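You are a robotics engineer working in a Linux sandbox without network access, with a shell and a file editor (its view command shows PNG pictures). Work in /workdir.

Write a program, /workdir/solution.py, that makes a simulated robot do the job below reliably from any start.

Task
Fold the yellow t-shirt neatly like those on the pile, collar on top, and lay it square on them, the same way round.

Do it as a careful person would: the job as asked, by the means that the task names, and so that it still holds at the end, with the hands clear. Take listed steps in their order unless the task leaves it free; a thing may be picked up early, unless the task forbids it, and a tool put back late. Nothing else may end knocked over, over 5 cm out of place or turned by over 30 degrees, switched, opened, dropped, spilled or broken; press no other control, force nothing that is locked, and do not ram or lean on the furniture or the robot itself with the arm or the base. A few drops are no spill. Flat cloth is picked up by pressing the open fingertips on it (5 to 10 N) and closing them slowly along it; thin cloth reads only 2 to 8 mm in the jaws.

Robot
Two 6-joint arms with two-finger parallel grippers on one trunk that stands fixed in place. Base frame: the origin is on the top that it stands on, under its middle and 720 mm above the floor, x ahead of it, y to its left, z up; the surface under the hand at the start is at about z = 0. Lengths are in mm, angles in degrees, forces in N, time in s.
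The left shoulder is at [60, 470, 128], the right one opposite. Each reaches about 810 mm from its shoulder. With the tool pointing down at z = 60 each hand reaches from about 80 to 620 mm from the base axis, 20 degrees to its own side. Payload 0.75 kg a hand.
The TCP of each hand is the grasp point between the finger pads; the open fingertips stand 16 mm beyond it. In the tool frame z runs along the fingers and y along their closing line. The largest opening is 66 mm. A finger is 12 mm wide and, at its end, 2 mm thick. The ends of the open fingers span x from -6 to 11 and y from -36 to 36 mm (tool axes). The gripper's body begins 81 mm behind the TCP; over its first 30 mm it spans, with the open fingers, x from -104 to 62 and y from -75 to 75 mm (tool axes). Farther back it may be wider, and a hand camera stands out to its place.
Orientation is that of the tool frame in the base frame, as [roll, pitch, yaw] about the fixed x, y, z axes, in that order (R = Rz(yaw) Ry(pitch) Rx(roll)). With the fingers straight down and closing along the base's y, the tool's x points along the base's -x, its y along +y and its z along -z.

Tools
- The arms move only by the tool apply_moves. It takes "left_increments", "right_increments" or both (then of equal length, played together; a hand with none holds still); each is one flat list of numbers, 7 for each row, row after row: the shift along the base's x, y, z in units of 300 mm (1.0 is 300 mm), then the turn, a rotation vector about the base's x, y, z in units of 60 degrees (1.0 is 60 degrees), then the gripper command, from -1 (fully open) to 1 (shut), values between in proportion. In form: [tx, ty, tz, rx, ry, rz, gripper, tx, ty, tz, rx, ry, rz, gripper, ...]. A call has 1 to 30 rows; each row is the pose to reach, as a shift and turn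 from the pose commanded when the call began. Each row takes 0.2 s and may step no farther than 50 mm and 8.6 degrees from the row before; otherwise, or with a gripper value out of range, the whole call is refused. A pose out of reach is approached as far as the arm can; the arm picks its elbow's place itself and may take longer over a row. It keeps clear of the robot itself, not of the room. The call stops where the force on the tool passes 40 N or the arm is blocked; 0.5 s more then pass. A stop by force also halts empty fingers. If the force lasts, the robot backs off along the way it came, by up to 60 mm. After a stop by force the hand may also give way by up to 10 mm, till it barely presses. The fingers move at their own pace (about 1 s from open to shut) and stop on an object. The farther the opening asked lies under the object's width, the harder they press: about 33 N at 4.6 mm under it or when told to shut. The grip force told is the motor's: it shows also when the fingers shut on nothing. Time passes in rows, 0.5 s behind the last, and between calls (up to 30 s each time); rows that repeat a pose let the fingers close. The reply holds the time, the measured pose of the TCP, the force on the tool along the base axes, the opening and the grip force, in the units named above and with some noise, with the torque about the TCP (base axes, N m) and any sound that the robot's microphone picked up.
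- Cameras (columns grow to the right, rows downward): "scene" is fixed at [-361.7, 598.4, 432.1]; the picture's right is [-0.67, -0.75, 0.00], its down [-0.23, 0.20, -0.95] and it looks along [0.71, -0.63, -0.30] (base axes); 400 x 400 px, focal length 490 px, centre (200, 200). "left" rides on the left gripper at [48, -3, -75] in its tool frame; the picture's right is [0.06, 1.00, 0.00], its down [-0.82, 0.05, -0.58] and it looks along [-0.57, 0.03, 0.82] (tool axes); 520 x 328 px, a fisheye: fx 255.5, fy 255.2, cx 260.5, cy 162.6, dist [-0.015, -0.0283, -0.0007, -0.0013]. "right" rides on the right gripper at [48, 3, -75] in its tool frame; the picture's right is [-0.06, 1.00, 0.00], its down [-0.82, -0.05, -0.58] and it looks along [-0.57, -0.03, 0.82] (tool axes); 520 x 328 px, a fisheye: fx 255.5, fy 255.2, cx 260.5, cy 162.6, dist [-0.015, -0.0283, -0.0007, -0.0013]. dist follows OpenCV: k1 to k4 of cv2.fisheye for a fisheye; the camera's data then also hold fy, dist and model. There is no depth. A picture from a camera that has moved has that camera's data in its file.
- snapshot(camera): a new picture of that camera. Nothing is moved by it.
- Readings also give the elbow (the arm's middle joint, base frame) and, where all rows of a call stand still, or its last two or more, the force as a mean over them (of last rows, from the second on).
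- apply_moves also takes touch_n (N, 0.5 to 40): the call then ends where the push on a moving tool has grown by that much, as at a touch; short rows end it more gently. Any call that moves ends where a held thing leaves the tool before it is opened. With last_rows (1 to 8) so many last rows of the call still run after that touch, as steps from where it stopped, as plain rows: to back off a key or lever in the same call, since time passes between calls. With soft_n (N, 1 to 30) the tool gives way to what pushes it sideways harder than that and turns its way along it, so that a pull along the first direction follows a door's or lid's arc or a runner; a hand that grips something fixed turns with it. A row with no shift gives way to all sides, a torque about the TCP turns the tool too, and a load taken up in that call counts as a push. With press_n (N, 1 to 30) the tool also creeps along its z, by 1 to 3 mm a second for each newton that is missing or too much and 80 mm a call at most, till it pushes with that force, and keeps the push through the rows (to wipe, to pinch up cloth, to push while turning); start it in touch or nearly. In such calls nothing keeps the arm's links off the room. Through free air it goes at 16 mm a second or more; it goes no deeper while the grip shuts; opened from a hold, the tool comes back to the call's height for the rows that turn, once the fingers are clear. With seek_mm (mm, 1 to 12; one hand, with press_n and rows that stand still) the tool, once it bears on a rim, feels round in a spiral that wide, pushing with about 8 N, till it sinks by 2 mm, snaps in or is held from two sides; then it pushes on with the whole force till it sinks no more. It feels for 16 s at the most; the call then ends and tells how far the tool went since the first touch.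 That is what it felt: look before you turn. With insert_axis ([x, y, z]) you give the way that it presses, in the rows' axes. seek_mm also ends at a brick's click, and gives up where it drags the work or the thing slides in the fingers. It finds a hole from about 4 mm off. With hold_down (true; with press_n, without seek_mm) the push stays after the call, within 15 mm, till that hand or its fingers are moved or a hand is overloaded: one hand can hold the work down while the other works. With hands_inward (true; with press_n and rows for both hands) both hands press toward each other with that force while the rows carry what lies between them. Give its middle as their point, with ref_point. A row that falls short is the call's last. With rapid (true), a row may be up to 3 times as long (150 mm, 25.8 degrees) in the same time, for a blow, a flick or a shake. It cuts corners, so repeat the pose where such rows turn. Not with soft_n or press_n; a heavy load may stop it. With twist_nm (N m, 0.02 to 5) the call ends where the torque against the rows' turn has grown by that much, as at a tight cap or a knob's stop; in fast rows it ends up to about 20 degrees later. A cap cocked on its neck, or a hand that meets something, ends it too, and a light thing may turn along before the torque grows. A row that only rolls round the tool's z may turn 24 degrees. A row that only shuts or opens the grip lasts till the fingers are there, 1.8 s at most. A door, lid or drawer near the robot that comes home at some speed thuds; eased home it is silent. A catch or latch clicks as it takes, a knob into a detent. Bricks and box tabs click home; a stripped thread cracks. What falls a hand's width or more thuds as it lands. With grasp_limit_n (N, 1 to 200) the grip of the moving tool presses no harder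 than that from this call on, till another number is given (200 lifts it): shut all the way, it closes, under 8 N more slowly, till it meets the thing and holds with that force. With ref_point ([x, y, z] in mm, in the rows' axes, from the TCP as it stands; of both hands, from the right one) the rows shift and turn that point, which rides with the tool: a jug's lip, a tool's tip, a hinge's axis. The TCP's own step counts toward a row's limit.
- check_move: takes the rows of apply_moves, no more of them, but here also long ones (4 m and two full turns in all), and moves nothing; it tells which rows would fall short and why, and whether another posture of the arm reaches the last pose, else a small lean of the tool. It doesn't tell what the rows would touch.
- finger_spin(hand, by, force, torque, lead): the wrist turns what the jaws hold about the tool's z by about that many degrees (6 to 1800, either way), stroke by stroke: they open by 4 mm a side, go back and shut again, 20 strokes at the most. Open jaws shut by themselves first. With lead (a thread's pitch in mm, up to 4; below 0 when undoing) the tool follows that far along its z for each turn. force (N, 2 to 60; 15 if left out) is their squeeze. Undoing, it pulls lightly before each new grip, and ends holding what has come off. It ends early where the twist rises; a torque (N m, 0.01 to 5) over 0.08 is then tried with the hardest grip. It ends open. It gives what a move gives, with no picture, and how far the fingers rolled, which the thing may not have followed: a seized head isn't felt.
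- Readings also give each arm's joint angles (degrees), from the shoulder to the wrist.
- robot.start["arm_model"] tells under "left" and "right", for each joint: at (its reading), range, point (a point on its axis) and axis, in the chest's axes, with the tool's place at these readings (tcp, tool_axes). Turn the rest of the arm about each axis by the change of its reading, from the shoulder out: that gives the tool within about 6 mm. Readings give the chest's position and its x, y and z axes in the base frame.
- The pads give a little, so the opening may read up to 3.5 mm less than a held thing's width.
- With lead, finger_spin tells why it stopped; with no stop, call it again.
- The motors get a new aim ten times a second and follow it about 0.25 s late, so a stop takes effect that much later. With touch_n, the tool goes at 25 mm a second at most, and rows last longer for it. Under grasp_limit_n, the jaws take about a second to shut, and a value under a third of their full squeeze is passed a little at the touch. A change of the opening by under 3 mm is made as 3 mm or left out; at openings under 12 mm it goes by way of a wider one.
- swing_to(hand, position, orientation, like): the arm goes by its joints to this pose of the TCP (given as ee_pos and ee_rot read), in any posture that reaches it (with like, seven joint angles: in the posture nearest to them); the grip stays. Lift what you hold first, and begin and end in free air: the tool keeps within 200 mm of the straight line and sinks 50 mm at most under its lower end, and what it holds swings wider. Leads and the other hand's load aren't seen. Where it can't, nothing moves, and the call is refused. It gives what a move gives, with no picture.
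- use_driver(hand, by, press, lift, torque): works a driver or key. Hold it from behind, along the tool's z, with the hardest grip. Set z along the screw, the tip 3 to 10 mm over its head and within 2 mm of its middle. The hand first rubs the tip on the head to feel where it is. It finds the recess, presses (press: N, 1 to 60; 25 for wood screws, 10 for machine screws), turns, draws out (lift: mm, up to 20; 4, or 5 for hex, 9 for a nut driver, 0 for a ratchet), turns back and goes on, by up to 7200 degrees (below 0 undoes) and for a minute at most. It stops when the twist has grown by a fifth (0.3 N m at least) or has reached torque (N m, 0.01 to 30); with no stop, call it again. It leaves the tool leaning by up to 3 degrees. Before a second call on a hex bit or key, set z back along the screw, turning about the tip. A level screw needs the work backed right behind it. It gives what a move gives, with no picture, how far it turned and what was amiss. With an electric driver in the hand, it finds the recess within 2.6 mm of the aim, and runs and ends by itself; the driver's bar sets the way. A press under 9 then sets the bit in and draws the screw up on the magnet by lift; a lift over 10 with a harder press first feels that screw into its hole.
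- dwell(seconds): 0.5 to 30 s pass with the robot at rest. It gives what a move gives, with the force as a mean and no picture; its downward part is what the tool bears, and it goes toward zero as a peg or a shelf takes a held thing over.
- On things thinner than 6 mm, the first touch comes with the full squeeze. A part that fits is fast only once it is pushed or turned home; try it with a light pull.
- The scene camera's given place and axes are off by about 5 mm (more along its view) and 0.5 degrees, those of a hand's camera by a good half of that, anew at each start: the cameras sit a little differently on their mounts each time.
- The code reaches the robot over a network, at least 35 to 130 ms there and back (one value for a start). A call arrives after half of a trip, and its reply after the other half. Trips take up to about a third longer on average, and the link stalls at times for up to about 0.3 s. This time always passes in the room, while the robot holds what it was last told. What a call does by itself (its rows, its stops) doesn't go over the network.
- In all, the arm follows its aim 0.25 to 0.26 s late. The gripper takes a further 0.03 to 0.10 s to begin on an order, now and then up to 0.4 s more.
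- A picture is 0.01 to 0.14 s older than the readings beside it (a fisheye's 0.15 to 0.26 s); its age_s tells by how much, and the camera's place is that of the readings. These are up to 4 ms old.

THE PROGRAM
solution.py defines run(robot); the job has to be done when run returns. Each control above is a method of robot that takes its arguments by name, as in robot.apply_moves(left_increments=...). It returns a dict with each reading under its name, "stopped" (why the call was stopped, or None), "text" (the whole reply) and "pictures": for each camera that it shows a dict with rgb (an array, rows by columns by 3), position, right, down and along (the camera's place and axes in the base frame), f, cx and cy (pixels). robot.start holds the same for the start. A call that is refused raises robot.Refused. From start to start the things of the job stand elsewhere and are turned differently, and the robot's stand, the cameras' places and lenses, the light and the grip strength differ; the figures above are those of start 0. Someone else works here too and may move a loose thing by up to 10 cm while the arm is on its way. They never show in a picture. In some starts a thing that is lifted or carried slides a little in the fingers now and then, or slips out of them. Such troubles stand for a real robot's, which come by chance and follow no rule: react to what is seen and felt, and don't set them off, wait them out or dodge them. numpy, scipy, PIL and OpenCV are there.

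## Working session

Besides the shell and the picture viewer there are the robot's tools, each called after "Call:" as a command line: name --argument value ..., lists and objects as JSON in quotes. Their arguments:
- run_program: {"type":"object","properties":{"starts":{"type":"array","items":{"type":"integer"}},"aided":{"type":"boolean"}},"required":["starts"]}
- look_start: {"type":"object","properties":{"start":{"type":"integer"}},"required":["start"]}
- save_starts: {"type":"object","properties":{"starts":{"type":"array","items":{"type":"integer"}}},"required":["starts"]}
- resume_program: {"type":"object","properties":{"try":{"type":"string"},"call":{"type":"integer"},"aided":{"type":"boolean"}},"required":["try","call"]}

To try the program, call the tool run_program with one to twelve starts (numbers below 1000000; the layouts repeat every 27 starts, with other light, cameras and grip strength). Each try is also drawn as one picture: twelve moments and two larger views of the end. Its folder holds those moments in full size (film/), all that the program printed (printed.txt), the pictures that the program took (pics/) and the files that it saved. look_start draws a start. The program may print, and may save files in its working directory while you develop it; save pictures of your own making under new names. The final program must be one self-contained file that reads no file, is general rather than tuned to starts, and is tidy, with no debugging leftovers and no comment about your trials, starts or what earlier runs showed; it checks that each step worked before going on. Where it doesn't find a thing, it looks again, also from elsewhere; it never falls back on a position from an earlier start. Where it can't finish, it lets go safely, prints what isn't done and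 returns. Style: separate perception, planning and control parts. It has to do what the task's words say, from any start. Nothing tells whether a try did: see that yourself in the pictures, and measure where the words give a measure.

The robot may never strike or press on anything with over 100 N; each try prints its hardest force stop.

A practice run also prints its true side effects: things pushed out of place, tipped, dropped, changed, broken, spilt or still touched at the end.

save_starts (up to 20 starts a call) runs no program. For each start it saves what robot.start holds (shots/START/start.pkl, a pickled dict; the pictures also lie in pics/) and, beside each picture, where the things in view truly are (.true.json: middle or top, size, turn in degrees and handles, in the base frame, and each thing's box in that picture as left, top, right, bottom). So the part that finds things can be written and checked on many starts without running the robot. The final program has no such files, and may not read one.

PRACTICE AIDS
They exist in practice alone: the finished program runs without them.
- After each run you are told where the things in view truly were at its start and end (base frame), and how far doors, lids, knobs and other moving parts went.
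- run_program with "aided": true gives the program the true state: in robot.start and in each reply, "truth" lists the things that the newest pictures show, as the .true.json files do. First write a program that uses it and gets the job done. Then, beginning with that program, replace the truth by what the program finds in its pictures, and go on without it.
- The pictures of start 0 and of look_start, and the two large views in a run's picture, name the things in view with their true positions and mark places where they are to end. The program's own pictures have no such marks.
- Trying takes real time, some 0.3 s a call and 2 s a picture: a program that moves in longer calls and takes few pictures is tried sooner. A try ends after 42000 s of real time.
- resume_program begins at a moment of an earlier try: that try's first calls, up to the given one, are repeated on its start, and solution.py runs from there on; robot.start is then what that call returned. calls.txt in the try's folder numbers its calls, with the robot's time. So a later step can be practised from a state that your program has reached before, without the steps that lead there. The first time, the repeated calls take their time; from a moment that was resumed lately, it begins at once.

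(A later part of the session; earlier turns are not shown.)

Call:
run_program --starts '[5,7,8,9,11,12,13,14,16,18,19,20]' --aided true

```text
start 5: the program ran to its end; ended at 336 s after 274 calls; force stops 0; side effects: child tee is still touched; picture: runs/024_start5/film.png
truly, at the start (base frame, mm): yellow t-shirt middle [55.0, 201.0, 22.0], its own corners (two of the hem, then the upper outer ends) [[0.0, 188.0, 3.0], [60.0, 205.0, 2.0], [75.0, 133.0, 1.0], [34.0, 322.0, 2.0]], the middle of its top edge [107.0, 226.0, 2.0], 22% lying open
truly, at the end (base frame, mm): yellow t-shirt middle [35.0, -146.0, 53.0], its own corners (two of the hem, then the upper outer ends) [[118.0, -80.0, 12.0], [130.0, -101.0, 44.0], [17.0, -221.0, 50.0], [-9.0, -94.0, 51.0]], the middle of its top edge [134.0, -180.0, 43.0], 31% lying open; folded t-shirt middle [52.0, -181.0, 31.0], turned -103.0 degrees; folded t-shirt middle [48.0, -191.0, 10.0], turned -106.0 degrees
truly, parts that move: spice box lid flap turns from 90 (shut) to 0 (open) degrees: 0 at the start, 0 to 0 on the way, 0 at the end; spice box lid turns from 90 (shut) to 0 (open) degrees: 0 at the start, 0 to 0 on the way, 0 at the end; spice box back wall turns from 90 (shut) to 0 (open) degrees: -0 at the start, -0 to -0 on the way, -0 at the end

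start 7: the program ran to its end; ended at 326 s after 284 calls; force stops 0; side effects: none; picture: runs/024_start7/film.png
truly, at the start (base frame, mm): yellow t-shirt middle [223.0, 11.0, 22.0], its own corners (two of the hem, then the upper outer ends) [[172.0, -11.0, 3.0], [228.0, 16.0, 2.0], [254.0, -53.0, 1.0], [183.0, 127.0, 2.0]], the middle of its top edge [270.0, 44.0, 2.0], 22% lying open; folded t-shirt middle [96.0, -243.0, 31.0], turned -93.0 degrees; folded t-shirt middle [94.0, -254.0, 10.0], turned -96.0 degrees
truly, at the end (base frame, mm): yellow t-shirt middle [52.0, -208.0, 50.0], its own corners (two of the hem, then the upper outer ends) [[70.0, -105.0, 16.0], [91.0, -121.0, 41.0], [35.0, -313.0, 49.0], [42.0, -116.0, 38.0]], the middle of its top edge [158.0, -219.0, 43.0], 31% lying open; folded t-shirt middle [97.0, -239.0, 31.0], turned -93.0 degrees; folded t-shirt middle [95.0, -251.0, 10.0], turned -96.0 degrees

start 8: the program ran to its end; ended at 353 s after 311 calls; force stops 0; side effects: none; picture: runs/024_start8/film.png
truly, at the start (base frame, mm): yellow t-shirt middle [186.0, 27.0, 22.0], its own corners (two of the hem, then the upper outer ends) [[130.0, 24.0, 3.0], [192.0, 31.0, 2.0], [194.0, -43.0, 1.0], [187.0, 150.0, 2.0]], the middle of its top edge [241.0, 43.0, 2.0], 22% lying open; folded t-shirt middle [153.0, -246.0, 31.0], turned -89.0 degrees; folded t-shirt middle [152.0, -255.0, 10.0], turned -92.0 degrees
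truly, at the end (base frame, mm): yellow t-shirt middle [126.0, -226.0, 62.0], its own corners (two of the hem, then the upper outer ends) [[176.0, -209.0, 43.0], [119.0, -150.0, 24.0], [110.0, -313.0, 43.0], [166.0, -236.0, 57.0]], the middle of its top edge [243.0, -245.0, 43.0], 22% lying open; folded t-shirt middle [153.0, -246.0, 31.0], turned -89.0 degrees; folded t-shirt middle [152.0, -255.0, 10.0], turned -92.0 degrees

start 9: the program ran to its end; ended at 335 s after 285 calls; force stops 0; side effects: none; picture: runs/024_start9/film.png
truly, at the start (base frame, mm): yellow t-shirt middle [170.0, 194.0, 22.0], its own corners (two of the hem, then the upper outer ends) [[114.0, 193.0, 3.0], [176.0, 198.0, 2.0], [175.0, 124.0, 1.0], [175.0, 317.0, 1.0]], the middle of its top edge [226.0, 208.0, 2.0], 22% lying open; folded t-shirt middle [155.0, -223.0, 31.0], turned -101.0 degrees; folded t-shirt middle [151.0, -235.0, 10.0], turned -104.0 degrees
truly, at the end (base frame, mm): yellow t-shirt middle [119.0, -187.0, 52.0], its own corners (two of the hem, then the upper outer ends) [[151.0, -79.0, 5.0], [169.0, -100.0, 28.0], [132.0, -316.0, 42.0], [75.0, -112.0, 51.0]], the middle of its top edge [225.0, -232.0, 43.0], 32% lying open; folded t-shirt middle [157.0, -219.0, 31.0], turned -99.0 degrees; folded t-shirt middle [154.0, -233.0, 10.0], turned -101.0 degrees
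truly, parts that move: spice box left lid wing turns from 90 (shut) to 0 (open) degrees: 0 at the start, 0 to 0 on the way, 0 at the end; spice box left back ear turns from 90 (shut) to 0 (open) degrees: 0 at the start, 0 to 0 on the way, 0 at the end

start 11: the program ran to its end; ended at 457 s after 404 calls; force stops 0; side effects: child tee is still touched; picture: runs/024_start11/film.png
truly, at the start (base frame, mm): yellow t-shirt middle [160.0, 116.0, 22.0], its own corners (two of the hem, then the upper outer ends) [[123.0, 74.0, 3.0], [161.0, 123.0, 2.0], [215.0, 73.0, 1.0], [73.0, 203.0, 2.0]], the middle of its top edge [187.0, 167.0, 2.0], 22% lying open; folded t-shirt middle [122.0, -217.0, 31.0], turned -70.0 degrees; folded t-shirt middle [124.0, -223.0, 10.0], turned -72.0 degrees
truly, at the end (base frame, mm): yellow t-shirt middle [5.0, -257.0, 36.0], its own corners (two of the hem, then the upper outer ends) [[12.0, -135.0, 17.0], [79.0, -189.0, 68.0], [74.0, -335.0, 39.0], [0.0, -248.0, 21.0]], the middle of its top edge [99.0, -325.0, 34.0], 29% lying open; folded t-shirt middle [117.0, -212.0, 31.0], turned -68.0 degrees; folded t-shirt middle [118.0, -220.0, 10.0], turned -70.0 degrees

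start 12: the program ran to its end; ended at 359 s after 312 calls; force stops 0; side effects: none; picture: runs/024_start12/film.png
truly, at the start (base frame, mm): yellow t-shirt middle [182.0, 72.0, 22.0], its own corners (two of the hem, then the upper outer ends) [[136.0, 42.0, 3.0], [186.0, 78.0, 2.0], [224.0, 16.0, 1.0], [122.0, 179.0, 2.0]], the middle of its top edge [223.0, 114.0, 2.0], 22% lying open; folded t-shirt middle [153.0, -246.0, 31.0], turned -99.0 degrees; folded t-shirt middle [150.0, -260.0, 10.0], turned -102.0 degrees
truly, at the end (base frame, mm): yellow t-shirt middle [125.0, -253.0, 62.0], its own corners (two of the hem, then the upper outer ends) [[181.0, -244.0, 43.0], [162.0, -289.0, 43.0], [139.0, -253.0, 50.0], [79.0, -172.0, 43.0]], the middle of its top edge [204.0, -243.0, 43.0], 22% lying open; folded t-shirt middle [153.0, -246.0, 31.0], turned -99.0 degrees; folded t-shirt middle [150.0, -259.0, 10.0], turned -102.0 degrees

start 13: the program ran to its end; ended at 427 s after 340 calls; force stops 1, the hardest at 55 N; side effects: none; picture: runs/024_start13/film.png
truly, at the start (base frame, mm): yellow t-shirt middle [209.0, 184.0, 22.0], its own corners (two of the hem, then the upper outer ends) [[162.0, 154.0, 3.0], [212.0, 190.0, 2.0], [250.0, 127.0, 1.0], [149.0, 292.0, 2.0]], the middle of its top edge [250.0, 225.0, 2.0], 22% lying open; folded t-shirt middle [114.0, -205.0, 31.0], turned -105.0 degrees; folded t-shirt middle [110.0, -213.0, 10.0], turned -108.0 degrees
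truly, at the end (base frame, mm): yellow t-shirt middle [81.0, -199.0, 62.0], its own corners (two of the hem, then the upper outer ends) [[109.0, -200.0, 46.0], [96.0, -271.0, 42.0], [106.0, -235.0, 76.0], [47.0, -80.0, 43.0]], the middle of its top edge [201.0, -228.0, 44.0], 26% lying open; folded t-shirt middle [116.0, -183.0, 31.0], turned -105.0 degrees; folded t-shirt middle [111.0, -191.0, 10.0], turned -108.0 degrees
truly, parts that move: spice box lid flap turns from 90 (shut) to 0 (open) degrees: 0 at the start, 0 to 0 on the way, 0 at the end; spice box lid turns from 90 (shut) to 0 (open) degrees: 0 at the start, 0 to 0 on the way, 0 at the end; spice box back wall turns from 90 (shut) to 0 (open) degrees: -0 at the start, -0 to -0 on the way, -0 at the end; spice box left side turns from 90 (shut) to 0 (open) degrees: -0 at the start, -0 to -0 on the way, -0 at the end; spice box front wall turns from 90 (shut) to 0 (open) degrees: -0 at the start, -0 to -0 on the way, -0 at the end

start 14: the program ran to its end; ended at 414 s after 307 calls; force stops 0; side effects: none; picture: runs/024_start14/film.png
truly, at the start (base frame, mm): yellow t-shirt middle [41.0, 182.0, 22.0], its own corners (two of the hem, then the upper outer ends) [[-14.0, 182.0, 3.0], [48.0, 186.0, 2.0], [46.0, 112.0, 1.0], [49.0, 305.0, 2.0]], the middle of its top edge [98.0, 195.0, 2.0], 22% lying open
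truly, at the end (base frame, mm): yellow t-shirt middle [286.0, -3.0, 10.0], its own corners (two of the hem, then the upper outer ends) [[283.0, -184.0, 10.0], [259.0, -226.0, 20.0], [323.0, 112.0, 27.0], [286.0, 132.0, 10.0]], the middle of its top edge [293.0, 194.0, 2.0], 47% lying open

start 16: the program ran to its end; ended at 379 s after 302 calls; force stops 1, the hardest at 40 N; side effects: none; picture: runs/024_start16/film.png
truly, at the start (base frame, mm): yellow t-shirt middle [203.0, 34.0, 22.0], its own corners (two of the hem, then the upper outer ends) [[165.0, -6.0, 3.0], [205.0, 41.0, 2.0], [257.0, -12.0, 1.0], [120.0, 125.0, 2.0]], the middle of its top edge [233.0, 84.0, 2.0], 22% lying open; folded t-shirt middle [161.0, -203.0, 31.0], turned -85.0 degrees; folded t-shirt middle [163.0, -209.0, 10.0], turned -88.0 degrees
truly, at the end (base frame, mm): yellow t-shirt middle [388.0, 53.0, 15.0], its own corners (two of the hem, then the upper outer ends) [[427.0, 1.0, 15.0], [405.0, -29.0, 4.0], [371.0, 30.0, 16.0], [407.0, 12.0, 32.0]], the middle of its top edge [454.0, -33.0, 3.0], 25% lying open; folded t-shirt middle [161.0, -203.0, 31.0], turned -85.0 degrees

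start 18: the program ran to its end; ended at 297 s after 210 calls; force stops 0; side effects: none; picture: runs/024_start18/film.png
truly, at the start (base frame, mm): yellow t-shirt middle [205.0, 48.0, 22.0], its own corners (two of the hem, then the upper outer ends) [[150.0, 39.0, 3.0], [210.0, 52.0, 2.0], [220.0, -21.0, 1.0], [194.0, 170.0, 2.0]], the middle of its top edge [259.0, 69.0, 2.0], 22% lying open; folded t-shirt middle [132.0, -219.0, 31.0], turned -83.0 degrees; folded t-shirt middle [135.0, -223.0, 10.0], turned -85.0 degrees
truly, at the end (base frame, mm): yellow t-shirt middle [464.0, 74.0, 8.0], its own corners (two of the hem, then the upper outer ends) [[253.0, -80.0, 4.0], [288.0, 237.0, 12.0], [584.0, 296.0, 10.0], [572.0, -157.0, 10.0]], the middle of its top edge [475.0, 81.0, 7.0], 67% lying open

start 19: the program ran to its end; ended at 481 s after 292 calls; force stops 0; side effects: none; picture: runs/024_start19/film.png
truly, at the start (base frame, mm): yellow t-shirt middle [229.0, 130.0, 22.0], its own corners (two of the hem, then the upper outer ends) [[175.0, 112.0, 3.0], [233.0, 135.0, 2.0], [254.0, 64.0, 1.0], [198.0, 249.0, 1.0]], the middle of its top edge [278.0, 159.0, 2.0], 22% lying open; folded t-shirt middle [84.0, -214.0, 31.0], turned -87.0 degrees; folded t-shirt middle [85.0, -222.0, 10.0], turned -90.0 degrees
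truly, at the end (base frame, mm): yellow t-shirt middle [386.0, 82.0, 18.0], its own corners (two of the hem, then the upper outer ends) [[422.0, 28.0, 14.0], [401.0, 18.0, 6.0], [360.0, 52.0, 9.0], [426.0, 41.0, 21.0]], the middle of its top edge [424.0, -24.0, 12.0], 23% lying open
truly, parts that move: spice box lid flap turns from 90 (shut) to 0 (open) degrees: 0 at the start, 0 to 0 on the way, 0 at the end; spice box lid turns from 90 (shut) to 0 (open) degrees: 0 at the start, 0 to 0 on the way, 0 at the end; spice box left lid wing turns from 90 (shut) to 0 (open) degrees: 0 at the start, 0 to 0 on the way, 0 at the end; spice box back wall turns from 90 (shut) to 0 (open) degrees: -0 at the start, -0 to -0 on the way, -0 at the end; spice box left back ear turns from 90 (shut) to 0 (open) degrees: 0 at the start, 0 to 0 on the way, 0 at the end

start 20: the program ran to its end; ended at 363 s after 310 calls; force stops 0; side effects: none; picture: runs/024_start20/film.png
truly, at the start (base frame, mm): yellow t-shirt middle [120.0, 185.0, 22.0], its own corners (two of the hem, then the upper outer ends) [[72.0, 157.0, 3.0], [123.0, 191.0, 2.0], [159.0, 127.0, 1.0], [64.0, 295.0, 2.0]], the middle of its top edge [162.0, 224.0, 2.0], 22% lying open; folded t-shirt middle [111.0, -218.0, 31.0], turned -106.0 degrees; folded t-shirt middle [106.0, -225.0, 10.0], turned -109.0 degrees
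truly, at the end (base frame, mm): yellow t-shirt middle [76.0, -222.0, 61.0], its own corners (two of the hem, then the upper outer ends) [[72.0, -306.0, 45.0], [169.0, -266.0, 43.0], [100.0, -299.0, 69.0], [45.0, -133.0, 47.0]], the middle of its top edge [180.0, -224.0, 43.0], 25% lying open; folded t-shirt middle [111.0, -218.0, 31.0], turned -106.0 degrees; folded t-shirt middle [106.0, -225.0, 10.0], turned -109.0 degrees
truly, parts that move: spice box left lid wing turns from 90 (shut) to 0 (open) degrees: 0 at the start, 0 to 0 on the way, 0 at the end
```

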